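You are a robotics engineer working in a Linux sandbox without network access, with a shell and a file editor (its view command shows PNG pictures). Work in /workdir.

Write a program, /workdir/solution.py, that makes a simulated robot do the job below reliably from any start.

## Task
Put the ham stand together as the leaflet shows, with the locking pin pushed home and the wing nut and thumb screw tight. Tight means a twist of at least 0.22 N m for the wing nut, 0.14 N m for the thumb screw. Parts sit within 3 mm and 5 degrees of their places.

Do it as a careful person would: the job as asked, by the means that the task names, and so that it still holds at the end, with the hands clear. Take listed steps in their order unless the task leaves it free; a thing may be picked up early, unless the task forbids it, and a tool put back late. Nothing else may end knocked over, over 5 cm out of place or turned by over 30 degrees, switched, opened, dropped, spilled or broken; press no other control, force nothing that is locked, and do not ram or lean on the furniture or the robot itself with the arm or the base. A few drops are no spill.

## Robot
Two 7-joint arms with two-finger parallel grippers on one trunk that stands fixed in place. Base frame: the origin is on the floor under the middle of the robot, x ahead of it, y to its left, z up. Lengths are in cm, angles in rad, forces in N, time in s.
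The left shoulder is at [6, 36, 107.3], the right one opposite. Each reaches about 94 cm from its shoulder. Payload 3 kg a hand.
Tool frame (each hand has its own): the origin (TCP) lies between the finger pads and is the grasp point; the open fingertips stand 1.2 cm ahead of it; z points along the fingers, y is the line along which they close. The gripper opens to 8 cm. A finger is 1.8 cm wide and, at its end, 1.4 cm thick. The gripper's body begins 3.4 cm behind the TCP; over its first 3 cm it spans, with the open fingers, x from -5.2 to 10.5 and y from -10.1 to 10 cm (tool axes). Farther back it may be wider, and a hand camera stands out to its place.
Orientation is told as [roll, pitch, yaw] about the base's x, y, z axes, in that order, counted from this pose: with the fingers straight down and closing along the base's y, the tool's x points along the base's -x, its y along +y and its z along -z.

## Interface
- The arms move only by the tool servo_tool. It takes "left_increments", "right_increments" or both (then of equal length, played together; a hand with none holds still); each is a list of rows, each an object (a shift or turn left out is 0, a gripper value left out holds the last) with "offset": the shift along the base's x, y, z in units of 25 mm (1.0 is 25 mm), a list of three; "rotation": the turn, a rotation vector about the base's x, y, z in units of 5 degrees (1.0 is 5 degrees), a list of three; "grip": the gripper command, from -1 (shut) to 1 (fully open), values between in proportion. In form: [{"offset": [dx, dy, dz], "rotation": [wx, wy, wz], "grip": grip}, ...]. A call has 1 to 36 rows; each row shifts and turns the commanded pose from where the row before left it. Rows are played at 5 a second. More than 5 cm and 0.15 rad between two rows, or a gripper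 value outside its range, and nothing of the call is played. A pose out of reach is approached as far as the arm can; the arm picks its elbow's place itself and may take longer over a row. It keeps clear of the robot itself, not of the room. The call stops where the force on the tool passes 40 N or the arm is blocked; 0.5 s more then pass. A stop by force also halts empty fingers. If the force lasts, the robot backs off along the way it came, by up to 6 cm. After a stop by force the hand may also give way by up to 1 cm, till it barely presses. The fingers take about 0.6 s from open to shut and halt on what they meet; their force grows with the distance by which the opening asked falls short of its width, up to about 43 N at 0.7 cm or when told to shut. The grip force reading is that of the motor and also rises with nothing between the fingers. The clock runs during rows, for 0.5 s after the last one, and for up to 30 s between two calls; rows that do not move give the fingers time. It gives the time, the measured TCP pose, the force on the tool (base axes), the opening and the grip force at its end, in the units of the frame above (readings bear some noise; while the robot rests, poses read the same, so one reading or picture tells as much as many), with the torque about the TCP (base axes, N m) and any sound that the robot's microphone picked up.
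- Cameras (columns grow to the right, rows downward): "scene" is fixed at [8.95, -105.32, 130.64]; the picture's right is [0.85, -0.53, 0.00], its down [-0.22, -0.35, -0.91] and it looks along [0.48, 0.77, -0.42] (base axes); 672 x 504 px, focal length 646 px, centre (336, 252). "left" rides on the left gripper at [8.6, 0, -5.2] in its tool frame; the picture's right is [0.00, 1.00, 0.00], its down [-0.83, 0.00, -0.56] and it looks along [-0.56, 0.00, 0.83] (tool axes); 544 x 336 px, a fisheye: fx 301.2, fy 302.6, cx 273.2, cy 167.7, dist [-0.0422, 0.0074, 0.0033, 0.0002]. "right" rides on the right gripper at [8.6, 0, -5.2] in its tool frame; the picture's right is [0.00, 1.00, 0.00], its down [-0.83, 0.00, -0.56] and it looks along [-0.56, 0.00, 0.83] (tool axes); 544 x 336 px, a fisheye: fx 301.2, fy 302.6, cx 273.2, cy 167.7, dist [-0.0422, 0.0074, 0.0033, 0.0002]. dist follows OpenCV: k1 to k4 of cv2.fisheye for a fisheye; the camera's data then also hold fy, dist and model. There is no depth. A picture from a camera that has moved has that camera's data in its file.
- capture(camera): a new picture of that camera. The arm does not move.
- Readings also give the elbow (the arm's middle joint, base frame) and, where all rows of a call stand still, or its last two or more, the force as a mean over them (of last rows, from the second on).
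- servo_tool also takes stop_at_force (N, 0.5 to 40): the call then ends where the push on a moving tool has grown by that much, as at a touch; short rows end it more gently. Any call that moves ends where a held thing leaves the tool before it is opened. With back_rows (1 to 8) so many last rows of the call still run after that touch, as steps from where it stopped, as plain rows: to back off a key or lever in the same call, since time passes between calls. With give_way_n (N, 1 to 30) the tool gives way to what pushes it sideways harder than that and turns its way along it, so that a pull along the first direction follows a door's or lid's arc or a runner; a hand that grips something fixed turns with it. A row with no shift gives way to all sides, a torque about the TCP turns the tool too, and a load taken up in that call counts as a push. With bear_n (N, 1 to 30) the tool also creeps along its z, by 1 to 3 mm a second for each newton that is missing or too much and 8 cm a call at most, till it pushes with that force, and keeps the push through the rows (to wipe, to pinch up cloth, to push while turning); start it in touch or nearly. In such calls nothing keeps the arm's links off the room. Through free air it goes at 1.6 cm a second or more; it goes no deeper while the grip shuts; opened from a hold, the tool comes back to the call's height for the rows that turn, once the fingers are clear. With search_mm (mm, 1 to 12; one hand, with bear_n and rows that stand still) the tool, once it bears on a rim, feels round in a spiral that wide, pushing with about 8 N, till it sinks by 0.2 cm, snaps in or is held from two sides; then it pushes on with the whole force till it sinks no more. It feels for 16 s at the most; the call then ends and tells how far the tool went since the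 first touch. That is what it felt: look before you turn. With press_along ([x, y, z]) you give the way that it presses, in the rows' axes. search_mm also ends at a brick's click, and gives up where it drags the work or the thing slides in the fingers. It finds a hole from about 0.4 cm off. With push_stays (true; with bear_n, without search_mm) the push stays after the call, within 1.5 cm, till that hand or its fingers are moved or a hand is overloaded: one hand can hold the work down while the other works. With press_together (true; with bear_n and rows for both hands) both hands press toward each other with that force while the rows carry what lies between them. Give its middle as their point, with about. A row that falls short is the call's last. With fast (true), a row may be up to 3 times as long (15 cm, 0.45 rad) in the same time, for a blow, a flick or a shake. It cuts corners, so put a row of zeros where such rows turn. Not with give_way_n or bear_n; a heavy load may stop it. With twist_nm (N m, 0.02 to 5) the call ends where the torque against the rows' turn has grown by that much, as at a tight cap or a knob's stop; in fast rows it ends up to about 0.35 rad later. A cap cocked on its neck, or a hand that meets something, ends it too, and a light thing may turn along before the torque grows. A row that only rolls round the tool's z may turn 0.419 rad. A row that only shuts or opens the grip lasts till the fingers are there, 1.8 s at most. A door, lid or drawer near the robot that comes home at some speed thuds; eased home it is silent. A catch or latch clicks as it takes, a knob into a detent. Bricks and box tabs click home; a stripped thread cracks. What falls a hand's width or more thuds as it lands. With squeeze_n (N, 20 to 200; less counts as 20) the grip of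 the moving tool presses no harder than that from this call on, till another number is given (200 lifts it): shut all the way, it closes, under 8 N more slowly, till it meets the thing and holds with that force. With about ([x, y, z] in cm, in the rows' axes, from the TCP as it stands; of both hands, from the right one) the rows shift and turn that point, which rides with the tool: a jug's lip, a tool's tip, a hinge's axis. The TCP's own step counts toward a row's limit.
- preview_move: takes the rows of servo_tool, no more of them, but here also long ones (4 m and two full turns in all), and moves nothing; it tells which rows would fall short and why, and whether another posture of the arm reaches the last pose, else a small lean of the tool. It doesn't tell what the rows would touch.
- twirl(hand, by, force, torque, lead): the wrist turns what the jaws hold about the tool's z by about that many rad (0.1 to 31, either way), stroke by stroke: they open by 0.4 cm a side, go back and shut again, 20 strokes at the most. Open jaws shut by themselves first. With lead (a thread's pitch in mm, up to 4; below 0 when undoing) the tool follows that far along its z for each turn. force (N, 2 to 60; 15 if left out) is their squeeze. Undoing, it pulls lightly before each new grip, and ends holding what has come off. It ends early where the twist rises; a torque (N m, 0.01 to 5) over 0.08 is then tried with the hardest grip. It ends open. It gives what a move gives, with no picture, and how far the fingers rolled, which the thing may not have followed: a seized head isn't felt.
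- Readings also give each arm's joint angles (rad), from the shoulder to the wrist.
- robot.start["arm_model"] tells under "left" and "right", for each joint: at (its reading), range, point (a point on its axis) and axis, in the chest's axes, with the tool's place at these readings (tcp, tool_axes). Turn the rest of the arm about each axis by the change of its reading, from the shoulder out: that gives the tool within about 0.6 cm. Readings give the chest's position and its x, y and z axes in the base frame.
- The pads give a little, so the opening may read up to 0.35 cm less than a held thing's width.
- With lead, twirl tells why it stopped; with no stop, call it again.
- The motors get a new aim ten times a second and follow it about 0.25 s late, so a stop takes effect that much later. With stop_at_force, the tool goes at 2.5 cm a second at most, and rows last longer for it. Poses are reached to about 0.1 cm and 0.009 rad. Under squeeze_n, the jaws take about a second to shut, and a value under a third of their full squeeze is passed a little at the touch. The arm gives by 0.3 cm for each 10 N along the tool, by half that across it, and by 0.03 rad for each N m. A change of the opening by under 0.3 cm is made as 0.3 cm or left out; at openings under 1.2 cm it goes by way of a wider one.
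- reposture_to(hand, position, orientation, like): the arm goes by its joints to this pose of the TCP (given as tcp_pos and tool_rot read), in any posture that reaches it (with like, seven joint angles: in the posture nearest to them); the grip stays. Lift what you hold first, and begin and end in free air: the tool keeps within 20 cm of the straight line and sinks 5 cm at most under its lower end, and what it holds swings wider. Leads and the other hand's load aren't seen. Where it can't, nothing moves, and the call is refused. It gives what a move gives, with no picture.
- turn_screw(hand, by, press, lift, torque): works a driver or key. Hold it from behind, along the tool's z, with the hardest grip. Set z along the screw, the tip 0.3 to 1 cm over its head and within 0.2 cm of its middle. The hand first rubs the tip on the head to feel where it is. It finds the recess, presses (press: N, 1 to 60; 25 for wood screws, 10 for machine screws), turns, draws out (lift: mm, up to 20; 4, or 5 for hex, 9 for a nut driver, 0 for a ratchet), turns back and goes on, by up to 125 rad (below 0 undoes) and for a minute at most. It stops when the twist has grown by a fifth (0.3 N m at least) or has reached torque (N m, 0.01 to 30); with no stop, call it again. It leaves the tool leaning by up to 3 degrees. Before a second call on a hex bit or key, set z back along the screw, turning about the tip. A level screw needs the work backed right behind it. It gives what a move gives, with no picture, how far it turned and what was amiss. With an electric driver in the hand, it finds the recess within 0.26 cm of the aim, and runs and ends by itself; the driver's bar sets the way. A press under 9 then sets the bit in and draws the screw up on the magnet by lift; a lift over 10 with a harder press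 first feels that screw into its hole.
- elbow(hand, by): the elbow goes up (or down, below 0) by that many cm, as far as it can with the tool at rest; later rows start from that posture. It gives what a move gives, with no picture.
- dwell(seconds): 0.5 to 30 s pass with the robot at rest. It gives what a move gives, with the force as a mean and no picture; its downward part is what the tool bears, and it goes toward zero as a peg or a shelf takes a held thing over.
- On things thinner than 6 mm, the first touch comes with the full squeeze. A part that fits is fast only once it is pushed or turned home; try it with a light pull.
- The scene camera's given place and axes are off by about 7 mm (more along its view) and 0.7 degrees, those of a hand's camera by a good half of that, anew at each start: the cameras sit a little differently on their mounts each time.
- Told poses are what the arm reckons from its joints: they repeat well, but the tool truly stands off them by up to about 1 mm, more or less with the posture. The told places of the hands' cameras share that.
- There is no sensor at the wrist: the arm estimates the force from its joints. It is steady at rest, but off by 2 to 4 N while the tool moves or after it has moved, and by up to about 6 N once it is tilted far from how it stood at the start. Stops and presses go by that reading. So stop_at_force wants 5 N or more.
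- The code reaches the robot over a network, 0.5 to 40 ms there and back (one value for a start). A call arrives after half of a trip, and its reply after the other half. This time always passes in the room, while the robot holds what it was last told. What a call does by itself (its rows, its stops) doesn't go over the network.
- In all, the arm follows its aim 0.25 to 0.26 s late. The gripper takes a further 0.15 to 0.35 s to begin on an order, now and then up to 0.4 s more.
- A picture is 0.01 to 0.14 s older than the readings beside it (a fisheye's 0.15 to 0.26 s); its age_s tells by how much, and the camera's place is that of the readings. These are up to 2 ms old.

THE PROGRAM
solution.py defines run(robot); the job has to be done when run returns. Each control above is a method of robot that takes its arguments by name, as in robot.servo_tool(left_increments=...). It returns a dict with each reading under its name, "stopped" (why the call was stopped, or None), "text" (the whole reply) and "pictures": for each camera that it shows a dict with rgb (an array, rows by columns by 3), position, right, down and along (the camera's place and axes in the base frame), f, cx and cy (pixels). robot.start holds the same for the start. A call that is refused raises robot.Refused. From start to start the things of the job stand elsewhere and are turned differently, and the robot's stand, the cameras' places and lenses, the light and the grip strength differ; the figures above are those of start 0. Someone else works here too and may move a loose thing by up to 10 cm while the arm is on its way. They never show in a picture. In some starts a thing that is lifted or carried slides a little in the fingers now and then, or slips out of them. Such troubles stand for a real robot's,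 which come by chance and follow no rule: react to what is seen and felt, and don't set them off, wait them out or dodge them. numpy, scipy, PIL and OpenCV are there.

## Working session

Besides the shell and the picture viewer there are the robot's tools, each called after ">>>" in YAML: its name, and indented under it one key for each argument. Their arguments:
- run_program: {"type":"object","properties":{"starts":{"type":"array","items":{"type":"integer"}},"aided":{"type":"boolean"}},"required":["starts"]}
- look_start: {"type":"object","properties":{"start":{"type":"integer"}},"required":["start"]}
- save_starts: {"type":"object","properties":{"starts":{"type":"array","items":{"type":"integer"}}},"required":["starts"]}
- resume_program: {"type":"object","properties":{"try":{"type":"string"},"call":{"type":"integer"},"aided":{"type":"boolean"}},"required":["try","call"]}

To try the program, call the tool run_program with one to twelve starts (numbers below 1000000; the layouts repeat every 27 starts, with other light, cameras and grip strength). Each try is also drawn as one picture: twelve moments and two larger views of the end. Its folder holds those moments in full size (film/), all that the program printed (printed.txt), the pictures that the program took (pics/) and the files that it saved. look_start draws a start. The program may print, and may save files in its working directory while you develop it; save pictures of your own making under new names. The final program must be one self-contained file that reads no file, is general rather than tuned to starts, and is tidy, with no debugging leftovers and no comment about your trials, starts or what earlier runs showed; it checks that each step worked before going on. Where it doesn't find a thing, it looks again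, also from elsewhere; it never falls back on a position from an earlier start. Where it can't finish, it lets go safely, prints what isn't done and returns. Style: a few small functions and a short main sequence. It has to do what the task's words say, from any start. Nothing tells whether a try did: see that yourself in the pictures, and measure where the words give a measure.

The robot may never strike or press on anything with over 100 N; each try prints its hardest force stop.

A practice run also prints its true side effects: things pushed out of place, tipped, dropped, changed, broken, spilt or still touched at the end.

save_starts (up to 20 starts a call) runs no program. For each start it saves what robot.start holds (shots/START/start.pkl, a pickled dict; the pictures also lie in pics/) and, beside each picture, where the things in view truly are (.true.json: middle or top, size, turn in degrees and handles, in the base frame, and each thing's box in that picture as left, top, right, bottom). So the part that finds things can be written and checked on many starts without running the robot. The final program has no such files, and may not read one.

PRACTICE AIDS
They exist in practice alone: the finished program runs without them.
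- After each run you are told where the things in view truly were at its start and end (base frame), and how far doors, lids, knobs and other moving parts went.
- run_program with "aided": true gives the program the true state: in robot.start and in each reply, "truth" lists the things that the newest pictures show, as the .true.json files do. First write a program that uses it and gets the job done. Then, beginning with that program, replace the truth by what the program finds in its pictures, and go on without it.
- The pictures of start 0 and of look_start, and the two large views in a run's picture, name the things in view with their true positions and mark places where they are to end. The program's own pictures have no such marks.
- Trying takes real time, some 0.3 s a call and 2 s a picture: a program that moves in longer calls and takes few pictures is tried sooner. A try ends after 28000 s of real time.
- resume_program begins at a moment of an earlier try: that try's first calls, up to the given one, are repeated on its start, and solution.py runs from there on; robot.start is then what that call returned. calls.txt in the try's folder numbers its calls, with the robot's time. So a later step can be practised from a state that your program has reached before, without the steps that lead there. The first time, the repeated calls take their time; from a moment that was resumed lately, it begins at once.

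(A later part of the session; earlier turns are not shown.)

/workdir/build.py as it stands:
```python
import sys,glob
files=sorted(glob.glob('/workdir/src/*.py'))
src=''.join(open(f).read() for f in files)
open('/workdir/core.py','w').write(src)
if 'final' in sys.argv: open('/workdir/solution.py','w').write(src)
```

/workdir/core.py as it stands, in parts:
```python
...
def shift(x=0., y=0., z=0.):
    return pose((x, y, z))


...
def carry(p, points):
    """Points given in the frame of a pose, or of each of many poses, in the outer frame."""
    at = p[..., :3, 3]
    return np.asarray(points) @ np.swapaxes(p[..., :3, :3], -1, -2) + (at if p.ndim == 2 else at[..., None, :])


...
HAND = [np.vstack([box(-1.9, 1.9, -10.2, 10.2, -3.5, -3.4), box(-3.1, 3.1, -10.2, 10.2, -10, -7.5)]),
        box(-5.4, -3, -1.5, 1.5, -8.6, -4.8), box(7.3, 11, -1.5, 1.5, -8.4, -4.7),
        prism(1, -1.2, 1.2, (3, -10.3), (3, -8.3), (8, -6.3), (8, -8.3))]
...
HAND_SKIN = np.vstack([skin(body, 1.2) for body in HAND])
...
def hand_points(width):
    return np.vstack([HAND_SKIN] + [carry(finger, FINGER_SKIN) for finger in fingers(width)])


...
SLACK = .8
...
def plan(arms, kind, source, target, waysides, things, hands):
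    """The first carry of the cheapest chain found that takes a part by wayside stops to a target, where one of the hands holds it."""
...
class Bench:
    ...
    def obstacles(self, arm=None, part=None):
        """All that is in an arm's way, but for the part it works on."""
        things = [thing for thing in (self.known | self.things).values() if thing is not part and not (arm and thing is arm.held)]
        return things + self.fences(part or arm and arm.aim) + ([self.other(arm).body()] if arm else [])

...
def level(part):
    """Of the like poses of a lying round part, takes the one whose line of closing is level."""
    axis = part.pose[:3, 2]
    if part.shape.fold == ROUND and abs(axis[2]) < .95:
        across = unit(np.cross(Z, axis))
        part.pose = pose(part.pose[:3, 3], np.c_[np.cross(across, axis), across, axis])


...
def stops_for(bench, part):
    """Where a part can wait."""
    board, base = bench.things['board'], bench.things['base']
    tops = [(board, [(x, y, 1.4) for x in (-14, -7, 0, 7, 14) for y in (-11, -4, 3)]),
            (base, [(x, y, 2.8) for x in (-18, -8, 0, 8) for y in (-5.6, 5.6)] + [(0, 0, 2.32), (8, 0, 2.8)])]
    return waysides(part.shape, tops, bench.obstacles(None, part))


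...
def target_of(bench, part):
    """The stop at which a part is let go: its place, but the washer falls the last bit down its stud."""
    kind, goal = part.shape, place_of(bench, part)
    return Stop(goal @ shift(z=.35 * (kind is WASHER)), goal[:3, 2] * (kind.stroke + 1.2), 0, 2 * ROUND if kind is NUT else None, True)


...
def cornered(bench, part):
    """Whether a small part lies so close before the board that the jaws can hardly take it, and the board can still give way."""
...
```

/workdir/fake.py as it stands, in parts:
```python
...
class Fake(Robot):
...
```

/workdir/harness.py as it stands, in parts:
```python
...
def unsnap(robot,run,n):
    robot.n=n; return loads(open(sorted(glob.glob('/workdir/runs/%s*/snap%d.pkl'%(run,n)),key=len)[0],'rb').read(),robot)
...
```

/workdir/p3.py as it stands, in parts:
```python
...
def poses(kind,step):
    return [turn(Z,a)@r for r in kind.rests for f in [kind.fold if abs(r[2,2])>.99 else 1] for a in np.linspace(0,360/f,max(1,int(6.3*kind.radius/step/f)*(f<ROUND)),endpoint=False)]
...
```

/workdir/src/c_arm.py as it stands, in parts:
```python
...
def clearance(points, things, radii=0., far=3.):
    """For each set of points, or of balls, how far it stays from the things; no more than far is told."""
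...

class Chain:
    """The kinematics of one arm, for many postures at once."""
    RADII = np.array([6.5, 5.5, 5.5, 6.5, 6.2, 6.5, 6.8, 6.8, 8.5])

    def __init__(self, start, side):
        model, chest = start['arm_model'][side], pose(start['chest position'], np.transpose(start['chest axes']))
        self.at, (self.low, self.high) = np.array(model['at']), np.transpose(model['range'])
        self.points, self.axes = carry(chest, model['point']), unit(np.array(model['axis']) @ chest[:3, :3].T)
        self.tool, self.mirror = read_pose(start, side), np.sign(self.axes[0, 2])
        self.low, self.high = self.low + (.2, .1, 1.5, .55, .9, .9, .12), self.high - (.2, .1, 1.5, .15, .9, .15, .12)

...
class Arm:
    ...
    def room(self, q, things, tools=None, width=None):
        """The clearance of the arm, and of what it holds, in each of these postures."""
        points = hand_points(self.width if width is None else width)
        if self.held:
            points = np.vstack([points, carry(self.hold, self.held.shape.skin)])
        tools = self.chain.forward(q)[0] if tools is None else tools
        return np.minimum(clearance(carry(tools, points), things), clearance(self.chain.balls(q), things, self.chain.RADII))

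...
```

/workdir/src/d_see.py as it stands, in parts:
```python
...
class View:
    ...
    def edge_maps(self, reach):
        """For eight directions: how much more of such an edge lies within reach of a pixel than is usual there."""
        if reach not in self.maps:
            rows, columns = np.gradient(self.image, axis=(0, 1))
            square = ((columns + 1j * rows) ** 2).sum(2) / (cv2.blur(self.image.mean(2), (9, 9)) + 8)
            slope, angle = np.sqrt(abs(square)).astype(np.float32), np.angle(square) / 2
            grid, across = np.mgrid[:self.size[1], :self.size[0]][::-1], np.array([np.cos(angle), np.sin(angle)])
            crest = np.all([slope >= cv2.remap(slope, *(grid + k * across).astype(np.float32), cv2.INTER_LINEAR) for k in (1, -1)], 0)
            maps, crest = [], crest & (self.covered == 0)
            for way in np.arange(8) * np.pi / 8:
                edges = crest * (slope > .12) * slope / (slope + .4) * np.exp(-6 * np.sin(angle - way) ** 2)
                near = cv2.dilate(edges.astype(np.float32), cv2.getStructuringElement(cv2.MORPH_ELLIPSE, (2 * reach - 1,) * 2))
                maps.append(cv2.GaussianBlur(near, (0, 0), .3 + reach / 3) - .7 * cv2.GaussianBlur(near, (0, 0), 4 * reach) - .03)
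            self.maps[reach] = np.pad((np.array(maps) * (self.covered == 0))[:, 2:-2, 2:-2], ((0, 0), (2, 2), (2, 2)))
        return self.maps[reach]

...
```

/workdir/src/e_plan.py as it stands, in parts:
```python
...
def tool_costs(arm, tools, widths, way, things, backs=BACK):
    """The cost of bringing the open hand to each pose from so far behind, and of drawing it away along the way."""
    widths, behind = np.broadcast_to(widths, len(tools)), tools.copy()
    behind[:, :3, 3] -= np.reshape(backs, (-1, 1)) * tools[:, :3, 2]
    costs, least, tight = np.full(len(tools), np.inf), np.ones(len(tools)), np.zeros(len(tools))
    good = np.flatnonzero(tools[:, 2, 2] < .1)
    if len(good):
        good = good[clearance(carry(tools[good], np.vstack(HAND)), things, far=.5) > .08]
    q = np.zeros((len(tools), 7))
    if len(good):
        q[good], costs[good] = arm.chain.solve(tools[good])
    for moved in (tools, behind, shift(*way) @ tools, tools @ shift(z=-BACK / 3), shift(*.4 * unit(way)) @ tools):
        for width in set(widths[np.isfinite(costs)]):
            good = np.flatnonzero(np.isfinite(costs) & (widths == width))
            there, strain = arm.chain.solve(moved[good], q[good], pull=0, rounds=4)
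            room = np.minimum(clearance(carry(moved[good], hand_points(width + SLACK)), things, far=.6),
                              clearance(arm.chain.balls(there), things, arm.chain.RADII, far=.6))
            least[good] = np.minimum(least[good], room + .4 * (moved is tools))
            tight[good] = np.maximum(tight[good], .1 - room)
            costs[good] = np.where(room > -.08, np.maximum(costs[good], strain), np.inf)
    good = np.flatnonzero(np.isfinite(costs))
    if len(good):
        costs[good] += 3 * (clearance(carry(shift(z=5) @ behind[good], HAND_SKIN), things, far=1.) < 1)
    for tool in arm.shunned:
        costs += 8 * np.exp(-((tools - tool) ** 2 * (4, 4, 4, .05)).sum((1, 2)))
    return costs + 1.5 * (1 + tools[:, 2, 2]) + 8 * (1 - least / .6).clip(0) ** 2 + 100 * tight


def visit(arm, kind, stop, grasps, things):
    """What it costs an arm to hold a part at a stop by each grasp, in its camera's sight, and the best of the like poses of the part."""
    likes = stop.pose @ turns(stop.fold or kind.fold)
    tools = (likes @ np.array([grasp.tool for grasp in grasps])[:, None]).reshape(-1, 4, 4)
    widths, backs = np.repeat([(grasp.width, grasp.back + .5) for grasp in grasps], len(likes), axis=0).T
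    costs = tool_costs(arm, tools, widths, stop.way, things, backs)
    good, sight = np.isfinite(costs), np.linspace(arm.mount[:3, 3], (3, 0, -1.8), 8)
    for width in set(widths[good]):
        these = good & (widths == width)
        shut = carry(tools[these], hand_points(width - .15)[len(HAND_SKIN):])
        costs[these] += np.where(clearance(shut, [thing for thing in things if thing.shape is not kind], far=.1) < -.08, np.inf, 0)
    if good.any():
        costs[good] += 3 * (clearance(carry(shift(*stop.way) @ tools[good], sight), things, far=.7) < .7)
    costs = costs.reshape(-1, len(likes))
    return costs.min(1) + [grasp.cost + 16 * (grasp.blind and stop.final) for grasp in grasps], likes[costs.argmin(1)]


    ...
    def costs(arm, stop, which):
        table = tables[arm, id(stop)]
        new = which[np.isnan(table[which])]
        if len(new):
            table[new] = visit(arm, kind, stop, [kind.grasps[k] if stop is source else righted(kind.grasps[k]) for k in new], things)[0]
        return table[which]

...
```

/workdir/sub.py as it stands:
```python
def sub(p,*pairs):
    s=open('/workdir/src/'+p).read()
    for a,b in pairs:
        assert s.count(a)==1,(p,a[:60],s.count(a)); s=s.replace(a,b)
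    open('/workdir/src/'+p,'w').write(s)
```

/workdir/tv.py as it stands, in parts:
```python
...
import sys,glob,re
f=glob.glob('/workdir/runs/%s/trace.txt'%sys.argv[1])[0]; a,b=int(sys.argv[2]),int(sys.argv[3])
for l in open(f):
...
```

>>> run_program:
  starts: [217,221,223,225,226,227,229,231,232,233,236,242]
  aided: true

```text
start 217: the program ran to its end; ended at 1793 s after 799 calls; force stops 0; side effects: none; picture: runs/039_start217/film.png
truly, at the start (base frame, cm): ham stand base middle [69.8, -33.8, 83.5], turned -92.0 degrees; upright arm middle [75.0, 17.1, 92.4], turned -90.0 degrees; locking pin middle [60.6, 2.0, 83.2], turned -90.0 degrees; cradle block middle [76.4, 2.5, 83.6], turned -90.0 degrees; cradle block middle [76.4, -5.5, 83.6], turned -90.0 degrees; steel spike middle [69.5, -7.5, 82.9], turned -90.0 degrees; drip dish middle [57.4, 10.4, 82.4], turned 94.0 degrees; hoof collar middle [67.0, 11.5, 85.3], turned -90.0 degrees; brass washer middle [58.5, -3.8, 82.4], turned -90.0 degrees; wing nut middle [69.7, 19.9, 82.1], turned 5.0 degrees; thumb screw middle [63.0, -7.5, 82.5], turned -90.0 degrees; coffee pot middle [64.0, 38.0, 90.0], turned -40.0 degrees; ham stand parts board middle [66.5, 7.0, 81.7], turned -90.0 degrees; vitamin tablet middle [80.0, 39.0, 80.3], turned -155.0 degrees; piece of stale bread middle [87.4, 33.2, 81.5], turned -146.0 degrees; clay dish on the table middle [90.0, 16.0, 81.8], turned 180.0 degrees
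truly, at the end (base frame, cm): ham stand base middle [69.9, -33.8, 83.5], turned -92.0 degrees; upright arm middle [70.3, -22.6, 92.0], turned -93.0 degrees; locking pin middle [67.9, -20.2, 85.2], turned -93.0 degrees; cradle block middle [74.1, -46.4, 84.3], turned 88.0 degrees; cradle block middle [64.9, -46.1, 84.3], turned -92.0 degrees; steel spike middle [69.5, -46.2, 83.5], turned 28.0 degrees; drip dish middle [69.8, -33.8, 83.3], turned 88.0 degrees; hoof collar middle [70.3, -22.6, 104.9], turned -93.0 degrees; brass washer middle [70.4, -19.6, 101.7], turned -153.0 degrees; wing nut middle [70.4, -19.7, 103.0], turned -15.0 degrees; thumb screw middle [70.1, -25.6, 108.6], turned 177.0 degrees; coffee pot middle [64.0, 38.0, 90.0], turned -40.0 degrees
110 Trouble: the second block has slipped out
492 Trouble: the upright is not where it was
799 The ham stand is together.
799 clock 1793 real 2709

start 221: the program ran to its end; ended at 1517 s after 737 calls; force stops 0; side effects: none; picture: runs/039_start221/film.png
truly, at the start (base frame, cm): ham stand base middle [69.1, -25.3, 83.5], turned -89.0 degrees; upright arm middle [80.0, 27.1, 92.4], turned -90.0 degrees; locking pin middle [65.7, 12.0, 83.2], turned -90.0 degrees; cradle block middle [81.4, 12.5, 83.6], turned -90.0 degrees; cradle block middle [81.4, 4.5, 83.6], turned -90.0 degrees; steel spike middle [74.5, 2.5, 82.9], turned -90.0 degrees; drip dish middle [59.9, 24.1, 82.4], turned 103.0 degrees; hoof collar middle [72.0, 21.5, 85.3], turned -90.0 degrees; brass washer middle [63.5, 6.2, 82.4], turned -90.0 degrees; wing nut middle [75.4, 9.8, 82.1], turned -43.0 degrees; thumb screw middle [68.0, 2.5, 82.5], turned -90.0 degrees; coffee pot middle [69.0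, 48.0, 90.0], turned -40.0 degrees; ham stand parts board middle [71.5, 17.0, 81.7], turned -90.0 degrees
truly, at the end (base frame, cm): ham stand base middle [69.0, -25.3, 83.5], turned -89.0 degrees; upright arm middle [68.8, -14.2, 92.0], turned -90.0 degrees; locking pin middle [66.3, -11.8, 85.2], turned -90.0 degrees; cradle block middle [73.8, -37.7, 84.3], turned 91.0 degrees; cradle block middle [64.6, -37.9, 84.3], turned -89.0 degrees; steel spike middle [69.2, -37.8, 83.5], turned 152.0 degrees; drip dish middle [69.1, -25.2, 83.3], turned 91.0 degrees; hoof collar middle [68.8, -14.2, 104.9], turned -88.0 degrees; brass washer middle [68.8, -11.3, 101.7], turned 29.0 degrees; wing nut middle [68.8, -11.2, 103.0], turned -38.0 degrees; thumb screw middle [68.9, -17.2, 108.6], turned 93.0 degrees; coffee pot middle [69.0, 48.0, 90.0], turned -40.0 degrees
737 The ham stand is together.
737 clock 1517 real 2439

start 223: the program ran to its end; ended at 1524 s after 718 calls; force stops 0; side effects: none; picture: runs/039_start223/film.png
truly, at the start (base frame, cm): ham stand base middle [70.4, -34.4, 83.5], turned -98.0 degrees; upright arm middle [80.0, 17.1, 92.4], turned -90.0 degrees; locking pin middle [65.6, 2.0, 83.2], turned -90.0 degrees; cradle block middle [81.4, 2.5, 83.6], turned -90.0 degrees; cradle block middle [81.4, -5.5, 83.6], turned -90.0 degrees; steel spike middle [74.5, -7.5, 82.9], turned -90.0 degrees; drip dish middle [63.7, 17.5, 82.4], turned -90.0 degrees; hoof collar middle [72.0, 11.5, 85.3], turned -90.0 degrees; brass washer middle [63.5, -3.8, 82.4], turned -90.0 degrees; wing nut middle [80.8, 10.1, 82.1], turned 172.0 degrees; thumb screw middle [68.0, -7.5, 82.5], turned -90.0 degrees; coffee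 pot middle [69.0, 38.0, 90.0], turned -40.0 degrees; ham stand parts board middle [71.5, 7.0, 81.7], turned -90.0 degrees; vitamin tablet middle [85.0, 39.0, 80.3], turned -155.0 degrees; vitamin tablet middle [85.0, 42.0, 80.3], turned -175.0 degrees; piece of stale bread middle [92.4, 33.2, 81.5], turned -146.0 degrees
truly, at the end (base frame, cm): ham stand base middle [70.4, -34.4, 83.5], turned -98.0 degrees; upright arm middle [71.9, -23.4, 92.0], turned -99.0 degrees; locking pin middle [69.8, -20.6, 85.2], turned -99.0 degrees; cradle block middle [73.1, -47.5, 84.3], turned 81.0 degrees; cradle block middle [64.0, -46.1, 84.3], turned -98.0 degrees; steel spike middle [68.5, -46.8, 83.5], turned -68.0 degrees; drip dish middle [70.3, -34.3, 83.3], turned -98.0 degrees; hoof collar middle [72.0, -23.4, 104.9], turned -97.0 degrees; brass washer middle [72.4, -20.4, 101.7], turned -159.0 degrees; wing nut middle [72.4, -20.4, 103.0], turned -27.0 degrees; thumb screw middle [71.6, -26.4, 108.6], turned 81.0 degrees; coffee pot middle [69.0, 38.0, 90.0], turned -40.0 degrees
718 The ham stand is together.
718 clock 1524 real 2442

start 225: the program ran to its end; ended at 2626 s after 1286 calls; force stops 0; side effects: none; picture: runs/039_start225/film.png
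truly, at the start (base frame, cm): ham stand base middle [70.5, -27.7, 83.5], turned -94.0 degrees; upright arm middle [80.0, 22.1, 92.4], turned -90.0 degrees; locking pin middle [65.6, 7.0, 83.2], turned -90.0 degrees; cradle block middle [81.4, 7.5, 83.6], turned -90.0 degrees; cradle block middle [81.4, -0.5, 83.6], turned -90.0 degrees; steel spike middle [74.5, -2.5, 82.9], turned -90.0 degrees; drip dish middle [59.5, 22.5, 82.4], turned 99.0 degrees; hoof collar middle [71.5, 24.9, 85.3], turned -149.0 degrees; brass washer middle [63.5, 1.2, 82.4], turned -90.0 degrees; wing nut middle [63.0, 12.5, 82.5], turned 0.0 degrees; thumb screw middle [68.0, -2.5, 82.5], turned -90.0 degrees; coffee pot middle [69.0, 43.0, 90.0], turned -40.0 degrees; ham stand parts board middle [71.5, 12.0, 81.7], turned -90.0 degrees; vitamin tablet middle [85.0, 44.0, 80.3], turned -155.0 degrees
truly, at the end (base frame, cm): ham stand base middle [70.3, -27.8, 83.5], turned -94.0 degrees; upright arm middle [71.1, -16.7, 92.0], turned -95.0 degrees; locking pin middle [68.7, -14.1, 85.2], turned -95.0 degrees; cradle block middle [74.0, -40.6, 84.3], turned 86.0 degrees; cradle block middle [64.8, -39.9, 84.3], turned -94.0 degrees; steel spike middle [69.4, -40.2, 83.5], turned -64.0 degrees; drip dish middle [70.4, -27.8, 83.3], turned 86.0 degrees; hoof collar middle [71.0, -16.6, 104.9], turned -94.0 degrees; brass washer middle [71.3, -13.7, 101.7], turned -34.0 degrees; wing nut middle [71.3, -13.8, 103.0], turned -14.0 degrees; thumb screw middle [70.8, -19.7, 108.6], turned 85.0 degrees; coffee pot middle [69.0, 43.0, 90.0], turned -40.0 degrees
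truly, parts that move: churro maker crank turns from 0 (shut) to 360 (open) degrees: 0 at the start, 0 to 0 on the way, 0 at the end
111 Trouble: the first block has slipped out
209 Trouble: the first block is not in sight
323 Trouble: the first block has slipped out
482 Trouble: the second block has slipped out
637 Trouble: the dish is not in its place
1286 The ham stand is together.
1286 clock 2626 real 3898

start 226: the program ran to its end; ended at 1780 s after 830 calls; force stops 0; side effects: none; picture: runs/039_start226/film.png
truly, at the start (base frame, cm): ham stand base middle [72.8, -15.0, 83.5], turned -91.0 degrees; upright arm middle [80.0, 37.1, 92.4], turned -90.0 degrees; locking pin middle [65.7, 22.0, 83.2], turned -90.0 degrees; cradle block middle [81.4, 22.5, 83.6], turned -90.0 degrees; cradle block middle [81.4, 14.5, 83.6], turned -90.0 degrees; steel spike middle [74.5, 12.5, 82.9], turned -90.0 degrees; drip dish middle [63.7, 37.5, 82.4], turned -90.0 degrees; hoof collar middle [72.0, 31.5, 85.3], turned -90.0 degrees; brass washer middle [63.5, 16.2, 82.4], turned -90.0 degrees; wing nut middle [63.0, 27.5, 82.5], turned 0.0 degrees; thumb screw middle [58.0, 7.9, 81.5], turned -147.0 degrees; ball of churro dough middle [90.8, -24.7, 82.2], turned 180.0 degrees; ham stand parts board middle [71.5, 27.0, 81.7], turned -90.0 degrees; coffee pot middle [69.0, 58.0, 90.0], turned -40.0 degrees
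truly, at the end (base frame, cm): ham stand base middle [72.8, -15.0, 83.5], turned -91.0 degrees; upright arm middle [72.9, -3.9, 92.0], turned -92.0 degrees; locking pin middle [70.4, -1.5, 85.2], turned -92.0 degrees; cradle block middle [77.3, -27.6, 84.3], turned 89.0 degrees; cradle block middle [68.1, -27.5, 84.3], turned -91.0 degrees; steel spike middle [72.7, -27.5, 83.5], turned -98.0 degrees; drip dish middle [72.9, -15.0, 83.3], turned 90.0 degrees; hoof collar middle [72.9, -3.9, 104.9], turned -91.0 degrees; brass washer middle [73.0, -0.9, 101.7], turned -29.0 degrees; wing nut middle [73.0, -0.9, 103.0], turned 138.0 degrees; thumb screw middle [72.9, -6.9, 108.6], turned -120.0 degrees; coffee pot middle [69.0, 58.0, 90.0], turned -40.0 degrees; leaflet middle [69.5, -58.3, 93.3], turned -89.0 degrees
189 Trouble: the spike has slipped out
830 The ham stand is together.
830 clock 1780 real 2715

start 227: the program ran to its end; ended at 1376 s after 621 calls; force stops 0; side effects: none; picture: runs/039_start227/film.png
truly, at the start (base frame, cm): ham stand base middle [69.9, -24.1, 83.5], turned -97.0 degrees; upright arm middle [80.0, 27.1, 92.4], turned -90.0 degrees; locking pin middle [65.7, 12.0, 83.2], turned -90.0 degrees; cradle block middle [81.4, 12.5, 83.6], turned -90.0 degrees; cradle block middle [81.4, 4.5, 83.6], turned -90.0 degrees; steel spike middle [74.5, 2.5, 82.9], turned -90.0 degrees; drip dish middle [63.7, 27.5, 82.4], turned -90.0 degrees; hoof collar middle [72.0, 21.5, 85.3], turned -90.0 degrees; brass washer middle [63.5, 6.2, 82.4], turned -90.0 degrees; wing nut middle [76.5, 7.7, 82.1], turned -140.0 degrees; thumb screw middle [68.0, 2.5, 82.5], turned -90.0 degrees; ham stand parts board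 middle [71.5, 17.0, 81.7], turned -90.0 degrees; coffee pot middle [69.0, 48.0, 90.0], turned -40.0 degrees; ball of churro dough middle [90.8, -34.7, 82.2], turned 180.0 degrees; small clay dish middle [95.0, -15.0, 81.8], turned 180.0 degrees; ball of churro dough middle [98.0, -34.8, 82.3], turned -180.0 degrees
truly, at the end (base frame, cm): ham stand base middle [69.9, -24.1, 83.5], turned -97.0 degrees; upright arm middle [71.3, -13.0, 92.0], turned -98.0 degrees; locking pin middle [68.9, -10.3, 85.2], turned -98.0 degrees; cradle block middle [73.0, -37.1, 84.3], turned 83.0 degrees; cradle block middle [63.8, -35.9, 84.3], turned -97.0 degrees; steel spike middle [68.4, -36.5, 83.5], turned 80.0 degrees; drip dish middle [69.9, -24.2, 83.3], turned -97.0 degrees; hoof collar middle [71.3, -13.0, 104.9], turned -98.0 degrees; brass washer middle [71.6, -10.1, 101.7], turned 22.0 degrees; wing nut middle [71.7, -10.1, 103.0], turned -34.0 degrees; thumb screw middle [70.8, -16.0, 108.6], turned 51.0 degrees; coffee pot middle [69.0, 48.0, 90.0], turned -40.0 degrees
truly, parts that move: churro maker crank turns from 0 (shut) to 360 (open) degrees: 0 at the start, 0 to 0 on the way, 0 at the end
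621 The ham stand is together.
621 clock 1376 real 2239

start 229: the program did not end by itself; ended at 1315 s after 646 calls; force stops 0; side effects: none; picture: runs/039_start229/film.png
truly, at the start (base frame, cm): ham stand base middle [65.3, -13.1, 83.5], turned -96.0 degrees; upright arm middle [76.3, 34.7, 92.4], turned 79.0 degrees; locking pin middle [60.7, 22.0, 83.2], turned -90.0 degrees; cradle block middle [76.4, 22.5, 83.6], turned -90.0 degrees; cradle block middle [76.4, 14.5, 83.6], turned -90.0 degrees; steel spike middle [69.5, 12.5, 82.9], turned -90.0 degrees; drip dish middle [58.7, 37.5, 82.4], turned -90.0 degrees; hoof collar middle [67.0, 31.5, 85.3], turned -90.0 degrees; brass washer middle [58.5, 16.2, 82.4], turned -90.0 degrees; wing nut middle [64.8, 17.2, 82.1], turned -175.0 degrees; thumb screw middle [63.0, 12.5, 82.5], turned -90.0 degrees; ham stand parts board middle [66.5, 27.0, 81.7], turned -90.0 degrees; coffee pot middle [64.0, 58.0, 90.0], turned -40.0 degrees; ball of churro dough middle [85.8, -24.7, 82.2], turned 180.0 degrees
truly, at the end (base frame, cm): ham stand base middle [64.5, -13.1, 83.5], turned -95.0 degrees; upright arm middle [65.4, -2.0, 92.0], turned -95.0 degrees; locking pin middle [63.1, 0.5, 85.2], turned -94.0 degrees; cradle block middle [68.1, -25.9, 84.3], turned 85.0 degrees; cradle block middle [58.9, -25.2, 84.3], turned -95.0 degrees; steel spike middle [63.5, -25.6, 83.5], turned 24.0 degrees; drip dish middle [64.5, -13.1, 83.3], turned 86.0 degrees; hoof collar middle [65.4, -2.0, 104.9], turned -94.0 degrees; brass washer middle [65.7, 0.9, 101.7], turned 30.0 degrees; wing nut middle [64.8, 17.2, 82.1], turned -175.0 degrees; thumb screw middle [63.0, 12.5, 82.5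], turned -90.0 degrees; ripe tomato middle [84.7, 18.0, 82.4], turned -150.0 degrees; small clay dish middle [90.0, -5.0, 81.8], turned 180.0 degrees; ripe tomato middle [90.2, 11.1, 82.5], turned 180.0 degrees; ham stand parts board middle [66.5, 27.0, 81.7], turned -90.0 degrees; coffee pot middle [64.0, 58.0, 90.0], turned -40.0 degrees
213 Trouble: the hand met something on its way to the dish
326 Trouble: the dish is not in its place
575 Trouble: the washer does not go down

start 231: the program ran to its end; ended at 1506 s after 718 calls; force stops 0; side effects: none; picture: runs/039_start231/film.png
truly, at the start (base frame, cm): ham stand base middle [71.3, -28.9, 83.5], turned -86.0 degrees; upright arm middle [80.0, 22.1, 92.4], turned -90.0 degrees; locking pin middle [65.6, 7.0, 83.2], turned -90.0 degrees; cradle block middle [81.4, 7.5, 83.6], turned -90.0 degrees; cradle block middle [81.4, -0.5, 83.6], turned -90.0 degrees; steel spike middle [74.5, -2.5, 82.9], turned -90.0 degrees; drip dish middle [63.7, 22.5, 82.4], turned -90.0 degrees; hoof collar middle [72.0, 16.5, 85.3], turned -90.0 degrees; brass washer middle [63.5, 1.2, 82.4], turned -90.0 degrees; wing nut middle [65.1, 11.9, 82.1], turned -117.0 degrees; thumb screw middle [68.0, -2.5, 82.5], turned -90.0 degrees; coffee pot middle [69.0, 43.0, 90.0], turned -40.0 degrees; ham stand parts board middle [71.5, 12.0, 81.7], turned -90.0 degrees; vitamin tablet middle [85.0, 44.0, 80.3], turned -155.0 degrees; ball of churro dough middle [90.8, -39.7, 82.2], turned 180.0 degrees; vitamin tablet middle [85.0, 47.0, 80.3], turned -175.0 degrees
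truly, at the end (base frame, cm): ham stand base middle [71.3, -28.9, 83.5], turned -86.0 degrees; upright arm middle [70.5, -17.8, 92.0], turned -87.0 degrees; locking pin middle [67.9, -15.6, 85.2], turned -87.0 degrees; cradle block middle [76.6, -41.1, 84.3], turned 94.0 degrees; cradle block middle [67.4, -41.6, 84.3], turned -86.0 degrees; steel spike middle [72.0, -41.3, 83.5], turned -26.0 degrees; drip dish middle [71.2, -28.8, 83.3], turned -86.0 degrees; hoof collar middle [70.5, -17.7, 104.9], turned -87.0 degrees; brass washer middle [70.4, -14.8, 101.7], turned 152.0 degrees; wing nut middle [70.4, -14.8, 103.0], turned -9.0 degrees; thumb screw middle [70.7, -20.8, 108.6], turned -86.0 degrees; coffee pot middle [69.0, 43.0, 90.0], turned -40.0 degrees
truly, parts that move: churro maker crank turns from 0 (shut) to 360 (open) degrees: 0 at the start, 0 to 0 on the way, 0 at the end
521 Trouble: the wing nut is not in its place
718 The ham stand is together.
718 clock 1506 real 2397

start 232: the program ran to its end; ended at 2350 s after 1296 calls; force stops 0; side effects: none; picture: runs/039_start232/film.png
truly, at the start (base frame, cm): ham stand base middle [72.3, -22.9, 83.5], turned -90.0 degrees; upright arm middle [80.0, 27.1, 92.4], turned -90.0 degrees; locking pin middle [65.7, 12.0, 83.2], turned -90.0 degrees; cradle block middle [81.4, 12.5, 83.6], turned -90.0 degrees; cradle block middle [81.4, 4.5, 83.6], turned -90.0 degrees; steel spike middle [74.5, 2.5, 82.9], turned -90.0 degrees; drip dish middle [63.7, 27.5, 82.4], turned -90.0 degrees; hoof collar middle [72.0, 21.5, 85.3], turned -90.0 degrees; brass washer middle [63.5, 6.2, 82.4], turned -90.0 degrees; wing nut middle [65.4, 18.5, 82.1], turned -113.0 degrees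; thumb screw middle [68.0, 2.5, 82.5], turned -90.0 degrees; coffee pot middle [69.0, 48.0, 90.0], turned -40.0 degrees; ham stand parts board middle [71.5, 17.0, 81.7], turned -90.0 degrees; ball of churro dough middle [90.8, -34.7, 82.2], turned 180.0 degrees
truly, at the end (base frame, cm): ham stand base middle [72.7, -21.3, 83.5], turned -88.0 degrees; upright arm middle [72.3, -10.1, 92.0], turned -89.0 degrees; locking pin middle [69.7, -7.8, 85.2], turned -89.0 degrees; cradle block middle [77.7, -33.6, 84.3], turned 92.0 degrees; cradle block middle [68.5, -33.9, 84.3], turned -88.0 degrees; steel spike middle [73.1, -33.7, 83.5], turned -118.0 degrees; drip dish middle [72.8, -21.3, 83.3], turned 92.0 degrees; hoof collar middle [72.3, -10.1, 104.9], turned -87.0 degrees; brass washer middle [72.2, -7.1, 101.7], turned -29.0 degrees; wing nut middle [72.2, -7.2, 103.0], turned 1.0 degrees; thumb screw middle [72.5, -13.2, 108.6], turned 2.0 degrees; coffee pot middle [69.0, 48.0, 90.0], turned -40.0 degrees
238 Trouble: the base is not where it was
802 Trouble: the wing nut does not get tight
1296 The ham stand is together.
1296 clock 2350 real 3626

start 233: the program ran to its end; ended at 1524 s after 729 calls; force stops 0; side effects: none; picture: runs/039_start233/film.png
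truly, at the start (base frame, cm): ham stand base middle [69.0, -14.0, 83.5], turned -92.0 degrees; upright arm middle [80.0, 37.1, 92.4], turned -90.0 degrees; locking pin middle [65.7, 22.0, 83.2], turned -90.0 degrees; cradle block middle [81.4, 22.5, 83.6], turned -90.0 degrees; cradle block middle [81.4, 14.5, 83.6], turned -90.0 degrees; steel spike middle [58.1, 11.3, 82.3], turned 122.0 degrees; drip dish middle [63.7, 37.5, 82.4], turned -90.0 degrees; hoof collar middle [72.0, 31.5, 85.3], turned -90.0 degrees; brass washer middle [63.5, 16.2, 82.4], turned -90.0 degrees; wing nut middle [75.6, 15.4, 82.1], turned 172.0 degrees; thumb screw middle [68.0, 12.5, 82.5], turned -90.0 degrees; ham stand parts board middle [71.5, 27.0, 81.7], turned -90.0 degrees; ball of churro dough middle [90.8, -24.7, 82.2], turned 180.0 degrees; leaflet middle [72.9, -58.1, 93.3], turned -90.0 degrees; coffee pot middle [69.0, 58.0, 90.0], turned -40.0 degrees; ball of churro dough middle [98.0, -24.8, 82.3], turned -180.0 degrees
truly, at the end (base frame, cm): ham stand base middle [69.0, -14.0, 83.5], turned -92.0 degrees; upright arm middle [69.3, -2.8, 92.0], turned -93.0 degrees; locking pin middle [66.9, -0.4, 85.2], turned -93.0 degrees; cradle block middle [73.2, -26.6, 84.3], turned 88.0 degrees; cradle block middle [64.1, -26.3, 84.3], turned -92.0 degrees; steel spike middle [68.7, -26.4, 83.5], turned -71.0 degrees; drip dish middle [69.1, -14.0, 83.3], turned 88.0 degrees; hoof collar middle [69.3, -2.9, 104.9], turned -94.0 degrees; brass washer middle [69.5, 0.1, 101.7], turned -28.0 degrees; wing nut middle [69.5, 0.1, 103.0], turned -30.0 degrees; thumb screw middle [69.1, -5.9, 108.6], turned -126.0 degrees; coffee pot middle [69.0, 58.0, 90.0], turned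 -40.0 degrees
729 The ham stand is together.
729 clock 1524 real 2433

start 236: the program ran to its end; ended at 1429 s after 635 calls; force stops 0; side effects: none; picture: runs/039_start236/film.png
truly, at the start (base frame, cm): ham stand base middle [63.7, -33.5, 83.5], turned -81.0 degrees; upright arm middle [75.0, 17.1, 92.4], turned -90.0 degrees; locking pin middle [60.6, 2.0, 83.2], turned -90.0 degrees; cradle block middle [76.4, 2.5, 83.6], turned -90.0 degrees; cradle block middle [76.4, -5.5, 83.6], turned -90.0 degrees; steel spike middle [69.5, -7.5, 82.9], turned -90.0 degrees; drip dish middle [54.7, 12.4, 82.4], turned 103.0 degrees; hoof collar middle [67.4, 16.4, 85.3], turned -82.0 degrees; brass washer middle [58.5, -3.8, 82.4], turned -90.0 degrees; wing nut middle [71.0, 2.4, 82.1], turned 158.0 degrees; thumb screw middle [63.0, -7.5, 82.5], turned -90.0 degrees; ham stand parts board middle [66.5, 7.0, 81.7], turned -90.0 degrees; coffee pot middle [64.0, 38.0, 90.0], turned -40.0 degrees; ripe tomato middle [84.7, -2.0, 82.4], turned -150.0 degrees; ripe tomato middle [90.1, 5.2, 82.5], turned -120.0 degrees; clay dish on the table middle [90.0, 16.0, 81.8], turned 180.0 degrees
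truly, at the end (base frame, cm): ham stand base middle [63.5, -33.5, 83.5], turned -82.0 degrees; upright arm middle [61.8, -22.5, 92.0], turned -82.0 degrees; locking pin middle [58.9, -20.5, 85.2], turned -82.0 degrees; cradle block middle [69.9, -45.2, 84.3], turned 98.0 degrees; cradle block middle [60.8, -46.5, 84.3], turned -82.0 degrees; steel spike middle [65.3, -45.9, 83.5], turned -174.0 degrees; drip dish middle [63.5, -33.5, 83.3], turned -81.0 degrees; hoof collar middle [61.8, -22.5, 104.9], turned -82.0 degrees; brass washer middle [61.4, -19.6, 101.7], turned 0.0 degrees; wing nut middle [61.4, -19.6, 103.0], turned -63.0 degrees; thumb screw middle [62.2, -25.6, 108.6], turned -22.0 degrees; coffee pot middle [64.0, 38.0, 90.0], turned -40.0 degrees
82 Trouble: the first block has slipped out
635 The ham stand is together.
635 clock 1429 real 2315

start 242: the program ran to its end; ended at 1414 s after 668 calls; force stops 0; side effects: none; picture: runs/039_start242/film.png
truly, at the start (base frame, cm): ham stand base middle [74.3, -34.4, 83.5], turned -83.0 degrees; upright arm middle [80.0, 17.1, 92.4], turned -90.0 degrees; locking pin middle [65.6, 2.0, 83.2], turned -90.0 degrees; cradle block middle [81.4, 2.5, 83.6], turned -90.0 degrees; cradle block middle [81.4, -5.5, 83.6], turned -90.0 degrees; steel spike middle [74.5, -7.5, 82.9], turned -90.0 degrees; drip dish middle [63.7, 17.5, 82.4], turned -90.0 degrees; hoof collar middle [72.0, 11.5, 85.3], turned -90.0 degrees; brass washer middle [63.5, -3.8, 82.4], turned -90.0 degrees; wing nut middle [61.9, 6.8, 82.1], turned -131.0 degrees; thumb screw middle [58.5, -7.9, 81.7], turned 170.0 degrees; ham stand parts board middle [71.5, 7.0, 81.7], turned -90.0 degrees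; coffee pot middle [69.0, 38.0, 90.0], turned -40.0 degrees; ripe tomato middle [89.7, -2.0, 82.4], turned -150.0 degrees; clay dish on the table middle [95.0, 16.0, 81.8], turned 180.0 degrees; ripe tomato middle [95.1, 5.2, 82.5], turned -120.0 degrees
truly, at the end (base frame, cm): ham stand base middle [74.3, -34.4, 83.5], turned -83.0 degrees; upright arm middle [73.0, -23.3, 92.0], turned -83.0 degrees; locking pin middle [70.0, -21.3, 85.2], turned -83.0 degrees; cradle block middle [80.4, -46.3, 84.3], turned 97.0 degrees; cradle block middle [71.2, -47.4, 84.3], turned -83.0 degrees; steel spike middle [75.7, -46.8, 83.5], turned -84.0 degrees; drip dish middle [74.3, -34.4, 83.3], turned -83.0 degrees; hoof collar middle [73.1, -23.3, 104.9], turned -81.0 degrees; brass washer middle [72.7, -20.3, 101.7], turned -141.0 degrees; wing nut middle [72.7, -20.4, 103.0], turned -26.0 degrees; thumb screw middle [73.6, -26.3, 108.6], turned -85.0 degrees; coffee pot middle [69.0, 38.0, 90.0], turned -40.0 degrees
truly, parts that move: churro maker crank turns from 0 (shut) to 360 (open) degrees: 0 at the start, 0 to 0 on the way, 0 at the end; monday lid of the morning pill box turns from 0 (shut) to 110 (open) degrees: -0 at the start, -0 to -0 on the way, -0 at the end
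668 The ham stand is together.
668 clock 1414 real 2296
```

```bash
cd /workdir; ls -la runs/039_start229 | grep -v snap; tail -3 runs/039_start229/printed.txt; tail -6 runs/039_start229/trace.txt | cut -c1-260; tail -3 runs/039_start229/calls.txt; free -m; dmesg 2>/dev/null | tail -3; ls -la runs/039*/log.pkl | awk '{print $5/1e6,$9}' | head -12
```

```text
total 1868
drwxr-xr-x  4 agent agent    4096 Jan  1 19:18 .
drwxr-xr-x 94 agent agent    4096 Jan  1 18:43 ..
-rw-r--r--  1 agent agent   13805 Jan  1  1970 calls.txt
drwxr-xr-x  2 agent agent    4096 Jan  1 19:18 film
-rw-r--r--  1 agent agent 1663848 Jan  1  1970 film.png
drwxr-xr-x  2 agent agent   12288 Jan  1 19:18 pics
-rw-r--r--  1 agent agent     142 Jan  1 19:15 printed.txt
-rw-r--r--  1 agent agent     111 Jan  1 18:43 solution.py
-rw-r--r--  1 agent agent   27258 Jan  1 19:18 trace.txt
213 Trouble: the hand met something on its way to the dish
326 Trouble: the dish is not in its place
575 Trouble: the washer does not go down
 642 1312 2042    lowered [0. 0. 0.] [0. 0. 0.]
 646 1315 2048     fit@inspect v133 washer 0.57 d[ 0.07  0.11 -0.03] [-0.4 -0.   0. ] e[-0.   0.1 -0.1]
 646 1315 2048     fit@inspect v133 upright 0.55 d[ 0.05 -0.03  0.01] [-0.  -0.   0.3] e[ 0.1 -0.1  0.1]
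 646 1315 2048    inspected [-0.05  0.14  0.35]
 646 1315 2048 == snap 646 washer
 646 1315 2048 INSTALL wing nut
644 1314.4 s servo_tool
645 1315.4 s dwell
646 1315.4 s capture
               total        used        free      shared  buff/cache   available
Mem:            3984         279        3795          13          68        3705
Swap:              0           0           0
79.4562 runs/039_start217/log.pkl
58.4896 runs/039_start221/log.pkl
64.5595 runs/039_start223/log.pkl
130.213 runs/039_start225/log.pkl
75.0449 runs/039_start226/log.pkl
54.0804 runs/039_start227/log.pkl
66.7691 runs/039_start231/log.pkl
97.6616 runs/039_start232/log.pkl
59.0428 runs/039_start233/log.pkl
61.2607 runs/039_start236/log.pkl
59.0401 runs/039_start242/log.pkl
```

```bash
cd /workdir && cat > x19.py <<'EOF'
from fake import *
import resource,tracemalloc,warnings; warnings.simplefilter('ignore')
r=Fake(13); b=unsnap(r,'039_start229',646); print('rss',resource.getrusage(0).ru_maxrss/1e3,len(HAND_SKIN),len(FINGER_SKIN))
p=b.things['wing nut']; t0=time.time(); tracemalloc.start()
print(cornered(b,p)); level(p)
leg=plan(b.arms,p.shape,Stop(p.pose,LIFT),target_of(b,p),stops_for(b,p),b.obstacles(None,p),b.arms)
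print(leg.cost,leg.arm.side,'%.0fs'%(time.time()-t0),'peak',tracemalloc.get_traced_memory()[1]/1e6,'rss',resource.getrusage(0).ru_maxrss/1e3)
EOF
export OMP_NUM_THREADS=1; python x19.py
```

```text
rss 93.768 601 166
False
7.049424392108101 left 16s peak 385.475554 rss 514.54
```

```bash
cd /workdir && cat > p.py <<'EOF'
from sub import sub
sub('c_arm.py',('''

class Chain:''','''

def clearances(poses, points, things, far=3.):
    """The clearance of the same points at each of many poses."""
    return np.array([room for k in range(0, len(poses), 200) for room in clearance(carry(poses[k:k + 200], points), things, far=far)])


class Chain:'''),
("np.minimum(clearance(carry(tools, points), things), clearance(","np.minimum(clearances(tools, points, things), clearance("))
sub('e_plan.py',("""    if len(good):
        good = good[clearance(carry(tools[good], np.vstack(HAND)), things, far=.5) > .08]
""","""    good = good[clearances(tools[good], np.vstack(HAND), things, .5) > .08]
"""),
("clearance(carry(moved[good], hand_points(width + SLACK)), things, far=.6)","clearances(moved[good], hand_points(width + SLACK), things, .6)"),
("""    if len(good):
        costs[good] += 3 * (clearance(carry(shift(z=5) @ behind[good], HAND_SKIN), things, far=1.) < 1)
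""","""    costs[good] += 3 * (clearances(shift(z=5) @ behind[good], HAND_SKIN, things, 1.) < 1)
"""),
("""        shut = carry(tools[these], hand_points(width - .15)[len(HAND_SKIN):])
        costs[these] += np.where(clearance(shut, [thing for thing in things if thing.shape is not kind], far=.1) < -.08, np.inf, 0)
    if good.any():
        costs[good] += 3 * (clearance(carry(shift(*stop.way) @ tools[good], sight), things, far=.7) < .7)
""","""        shut = clearances(tools[these], hand_points(width - .15)[len(HAND_SKIN):], [thing for thing in things if thing.shape is not kind], .1)
        costs[these] += np.where(shut < -.08, np.inf, 0)
    costs[good] += 3 * (clearances(shift(*stop.way) @ tools[good], sight, things, .7) < .7)
"""))
sub('d_see.py',("np.pad((np.array(maps) * (self.covered == 0))[:, 2:-2, 2:-2]","np.pad((np.float16(maps) * (self.covered == 0))[:, 2:-2, 2:-2]"))
EOF
python p.py; python build.py; export OMP_NUM_THREADS=1; python x19.py; cat > tt.py <<'EOF'
"tt.py RUN TROUBLE-WORDS [before] [after]: the trace round a trouble"
import sys,re
L=[l.rstrip() for l in open('/workdir/runs/%s/trace.txt'%sys.argv[1]) if 'd[0. 0. 0.] [0. 0. 0.]' not in l and '== snap' not in l]
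b,a=(list(map(int,sys.argv[3:]))+[10,2][len(sys.argv)-3:])
for i,l in enumerate(L):
    if sys.argv[2] in l:
        for m in L[max(0,i-b):i+a]: print(re.sub(r' +',' ',m[:5]+m[15:])[:230])
        print()
EOF
python tt.py 039_start229 "Trouble" 9 2
```

```text
rss 94.024 601 166
False
7.049424392108101 left 14s peak 69.191411 rss 178.076
 201 bear right 5 [0. 0. 0.] [0. 0. 0.] [[-2.2, -1.4, 3.2]] [0.06 0.04 0.12]
 201 lowered [0. 0. 0.] [0. 0. 0.]
 205 fit@inspect v43 spike 0.45 d[ 0.01 0. -0.01] [-0.2 -0.3 0. ] e[-0.1 -0.1 0. ]
 205 fit@inspect v43 base 0.53 d[0.01 0.02 0.02] [ 0. -0.1 -0. ] e[-0. -0.1 0. ]
 205 inspected [-0.03 0.03 0.34]
 205 INSTALL dish
 205 pick dish left cost 2.3 w7.00 at [0. 0. 2.] z [ 0. 0. -1.] to [ 65. -13. 82.]
 210 fit@check v44 dish 0.48 d[-0.02 0.07 -0.01] [-0.1 0. -0.2] e[0. 0. 0.]
 213 [213 servo_tool] stopped in row 2 (left hand): force;
 213 Trouble: the hand met something on its way to the dish
 213 at run:1790 work:1781 install:1766 stand_in:1472 offer:1465 fetch:1419 pick:1301 take:1284 seize:1270

 308 fit@refit_held v69 dish 0.37 d[-0.02 -0.01 0.01] [-0.2 -0.5 0.2] e[-0. -0.1 0.1]
 308 fit@align v69 base 0.49 d[0.01 0.01 0.01] [ 0.1 0. -0. ] e[-0. -0. 0.]
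 313 [313 servo_tool] stopped in row 5 (left hand): force;
 314 bear left 5 [ 0. -0.01 -0.01] [-0. -0.2 -0. ] [[-1.4, 1.8, 4.7]] [0.44 0.01 0.4 ]
 315 [315 servo_tool] the left tool went since the first touch: [-0.85, 0.25, -0.04]
 315 bear left 6 3 [-0.82 0.25 -0.03] [-0. 0.1 0.4] [[4.6, 1.4, 2.8]] [0.41 0.83 0.57]
 316 [316 servo_tool] stopped in row 3 (left hand): force;
 316 lowered [0. 0. 0.] [0. 0. 0.]
 323 fit@inspect v71 dish 0.29 d[-0.05 0.18 0.28] [2.1 0.7 0.4] e[ 0.7 -0. 0. ]
 326 Trouble: the dish is not in its place
 326 at run:1790 work:1781 install:1766 stand_in:1476 inspect:1452

 565 fit@refit_held v115 washer 0.52 d[ 0. -0.04 -0.03] [1.3 0.4 0. ] e[ 0. -0.7 0.5]
 565 fit@align v115 upright 0.47 d[-0. -0. 0.01] [0.2 0.2 0.1] e[ 0. -0.1 0. ]
 568 fit@refit_held v116 washer 0.60 d[ 0.01 0.01 -0.01] [-0. -0.1 -0. ] e[-0. -0.6 0.4]
 568 fit@align v116 upright 0.52 d[-0.02 -0.02 0.02] [0.3 0. 0. ] e[ 0. -0.1 0. ]
 571 [571 servo_tool] stopped in row 4 (left hand): force;
 572 bear left 5 [0.01 0.03 0. ] [-0.1 -0.1 0.1] [[-0.7, 1.4, 4.6]] [2.2 0.05 0.17]
 573 [573 servo_tool] the left tool went since the first touch: [-0.1, 0.15, 0.0]
 573 bear left 6 3 [-0.08 0.16 -0.01] [-0.1 -0.1 -0.8] [[-1.9, -0.3, 7.4]] [2.19 0.21 0.02]
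 574 [574 servo_tool] stopped in row 7 (left hand): force;
 575 Trouble: the washer does not go down
 575 at run:1790 work:1781 install:1766 stand_in:1473 lower:1354
```

```bash
cd /workdir && python tt.py 039_start229 "washer does not" 17 0 | head -9; python tt.py 039_start229 "dish is not" 18 0 | head -9; python - <<'EOF'
import glob,cv2,numpy as np
F=sorted(glob.glob('/workdir/runs/039_start229/pics/*.png'),key=lambda f:int(f.split('/')[-1].split('_')[0]))[3:]
ims=[]
for i in (44,45,66,67,69,70,113,114,115,116):
    im=cv2.resize(cv2.imread(F[i]),(400,247),interpolation=cv2.INTER_AREA); cv2.putText(im,'%d'%i,(3,14),0,.5,(0,0,255),1); ims.append(im)
ims+=[ims[0]*0]*2
cv2.imwrite('/tmp/a.png',np.vstack([np.hstack(ims[k:k+4]) for k in (0,4,8)]))
EOF
```

```text
 545 INSTALL washer
 545 pick washer left cost 10.7 w2.45 at [-0.48 0. 0.92] z [ 0.5 0. -0.87] to [ 66. 1. 102.]
 549 fit@check v113 washer 0.66 d[-0.08 -0.01 -0.01] [ 0. 0. -0.] e[-0.1 0. -0. ]
 559 shut left 2.38 37.7 [-0.7, 2.2, 0.6]
 562 fit@refit_held v114 washer 0.56 d[-0.03 0.03 0.04] [ 0.1 -1.1 0. ] e[-0.1 0. 0. ]
 562 fit@refit_held v114 washer 0.71 d[-0.51 -0.04 0.44] [-0.7 -0.5 0. ] e[-0.6 0. 0.4]
 562 held 2.38 tilt 31
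 565 fit@refit_held v115 washer 0.37 d[ 0.04 -0.03 0.02] [ 0.6 -0.3 -0. ] e[-0. -0.7 0.5]
 565 fit@refit_held v115 washer 0.52 d[ 0. -0.04 -0.03] [1.3 0.4 0. ] e[ 0. -0.7 0.5]
 283 cal [0.61 0.56 0.47 0.4 0.49 0.61 0.52 0.52 0.55 0.53 0.56 0.53] boa bas[-0.1 -0.1 -0. ] fir[ 0. -0.1 0.1] sec[-0. -0.1 0.1] spi[-0.1 -0.1 0. ] upr[-0. 0. 0.1] pin[-0.1 0.1 0.1] thu[-0. -0. -0.] win[-0. -0.1 0. ] was[-0. 0. 0
 283 INSTALL dish
 283 pick dish left cost 8.2 w7.00 at [-3. 0. 2.] z [ 0. 0. -1.] to [ 65. -13. 82.]
 289 fit@check v66 dish 0.43 d[-0.03 0.1 0.05] [-0. 0. -0.1] e[0. 0. 0.1]
 299 shut left 6.94 37.7 [0.3, 0.4, -0.2]
 302 fit@refit_held v67 dish 0.40 d[ 0.01 -0.14 0.06] [-1.4 -1.2 0.6] e[ 0. -0.1 0.2]
 302 held 6.94 tilt 1
 305 fit@refit_held v68 dish 0.40 d[-0. -0.04 0.01] [-1. -0.2 -0.7] e[-0. -0.1 0.1]
 305 fit@align v68 base 0.47 d[0.05 0.03 0.01] [0. 0. 0.] e[-0. -0. 0.]
```

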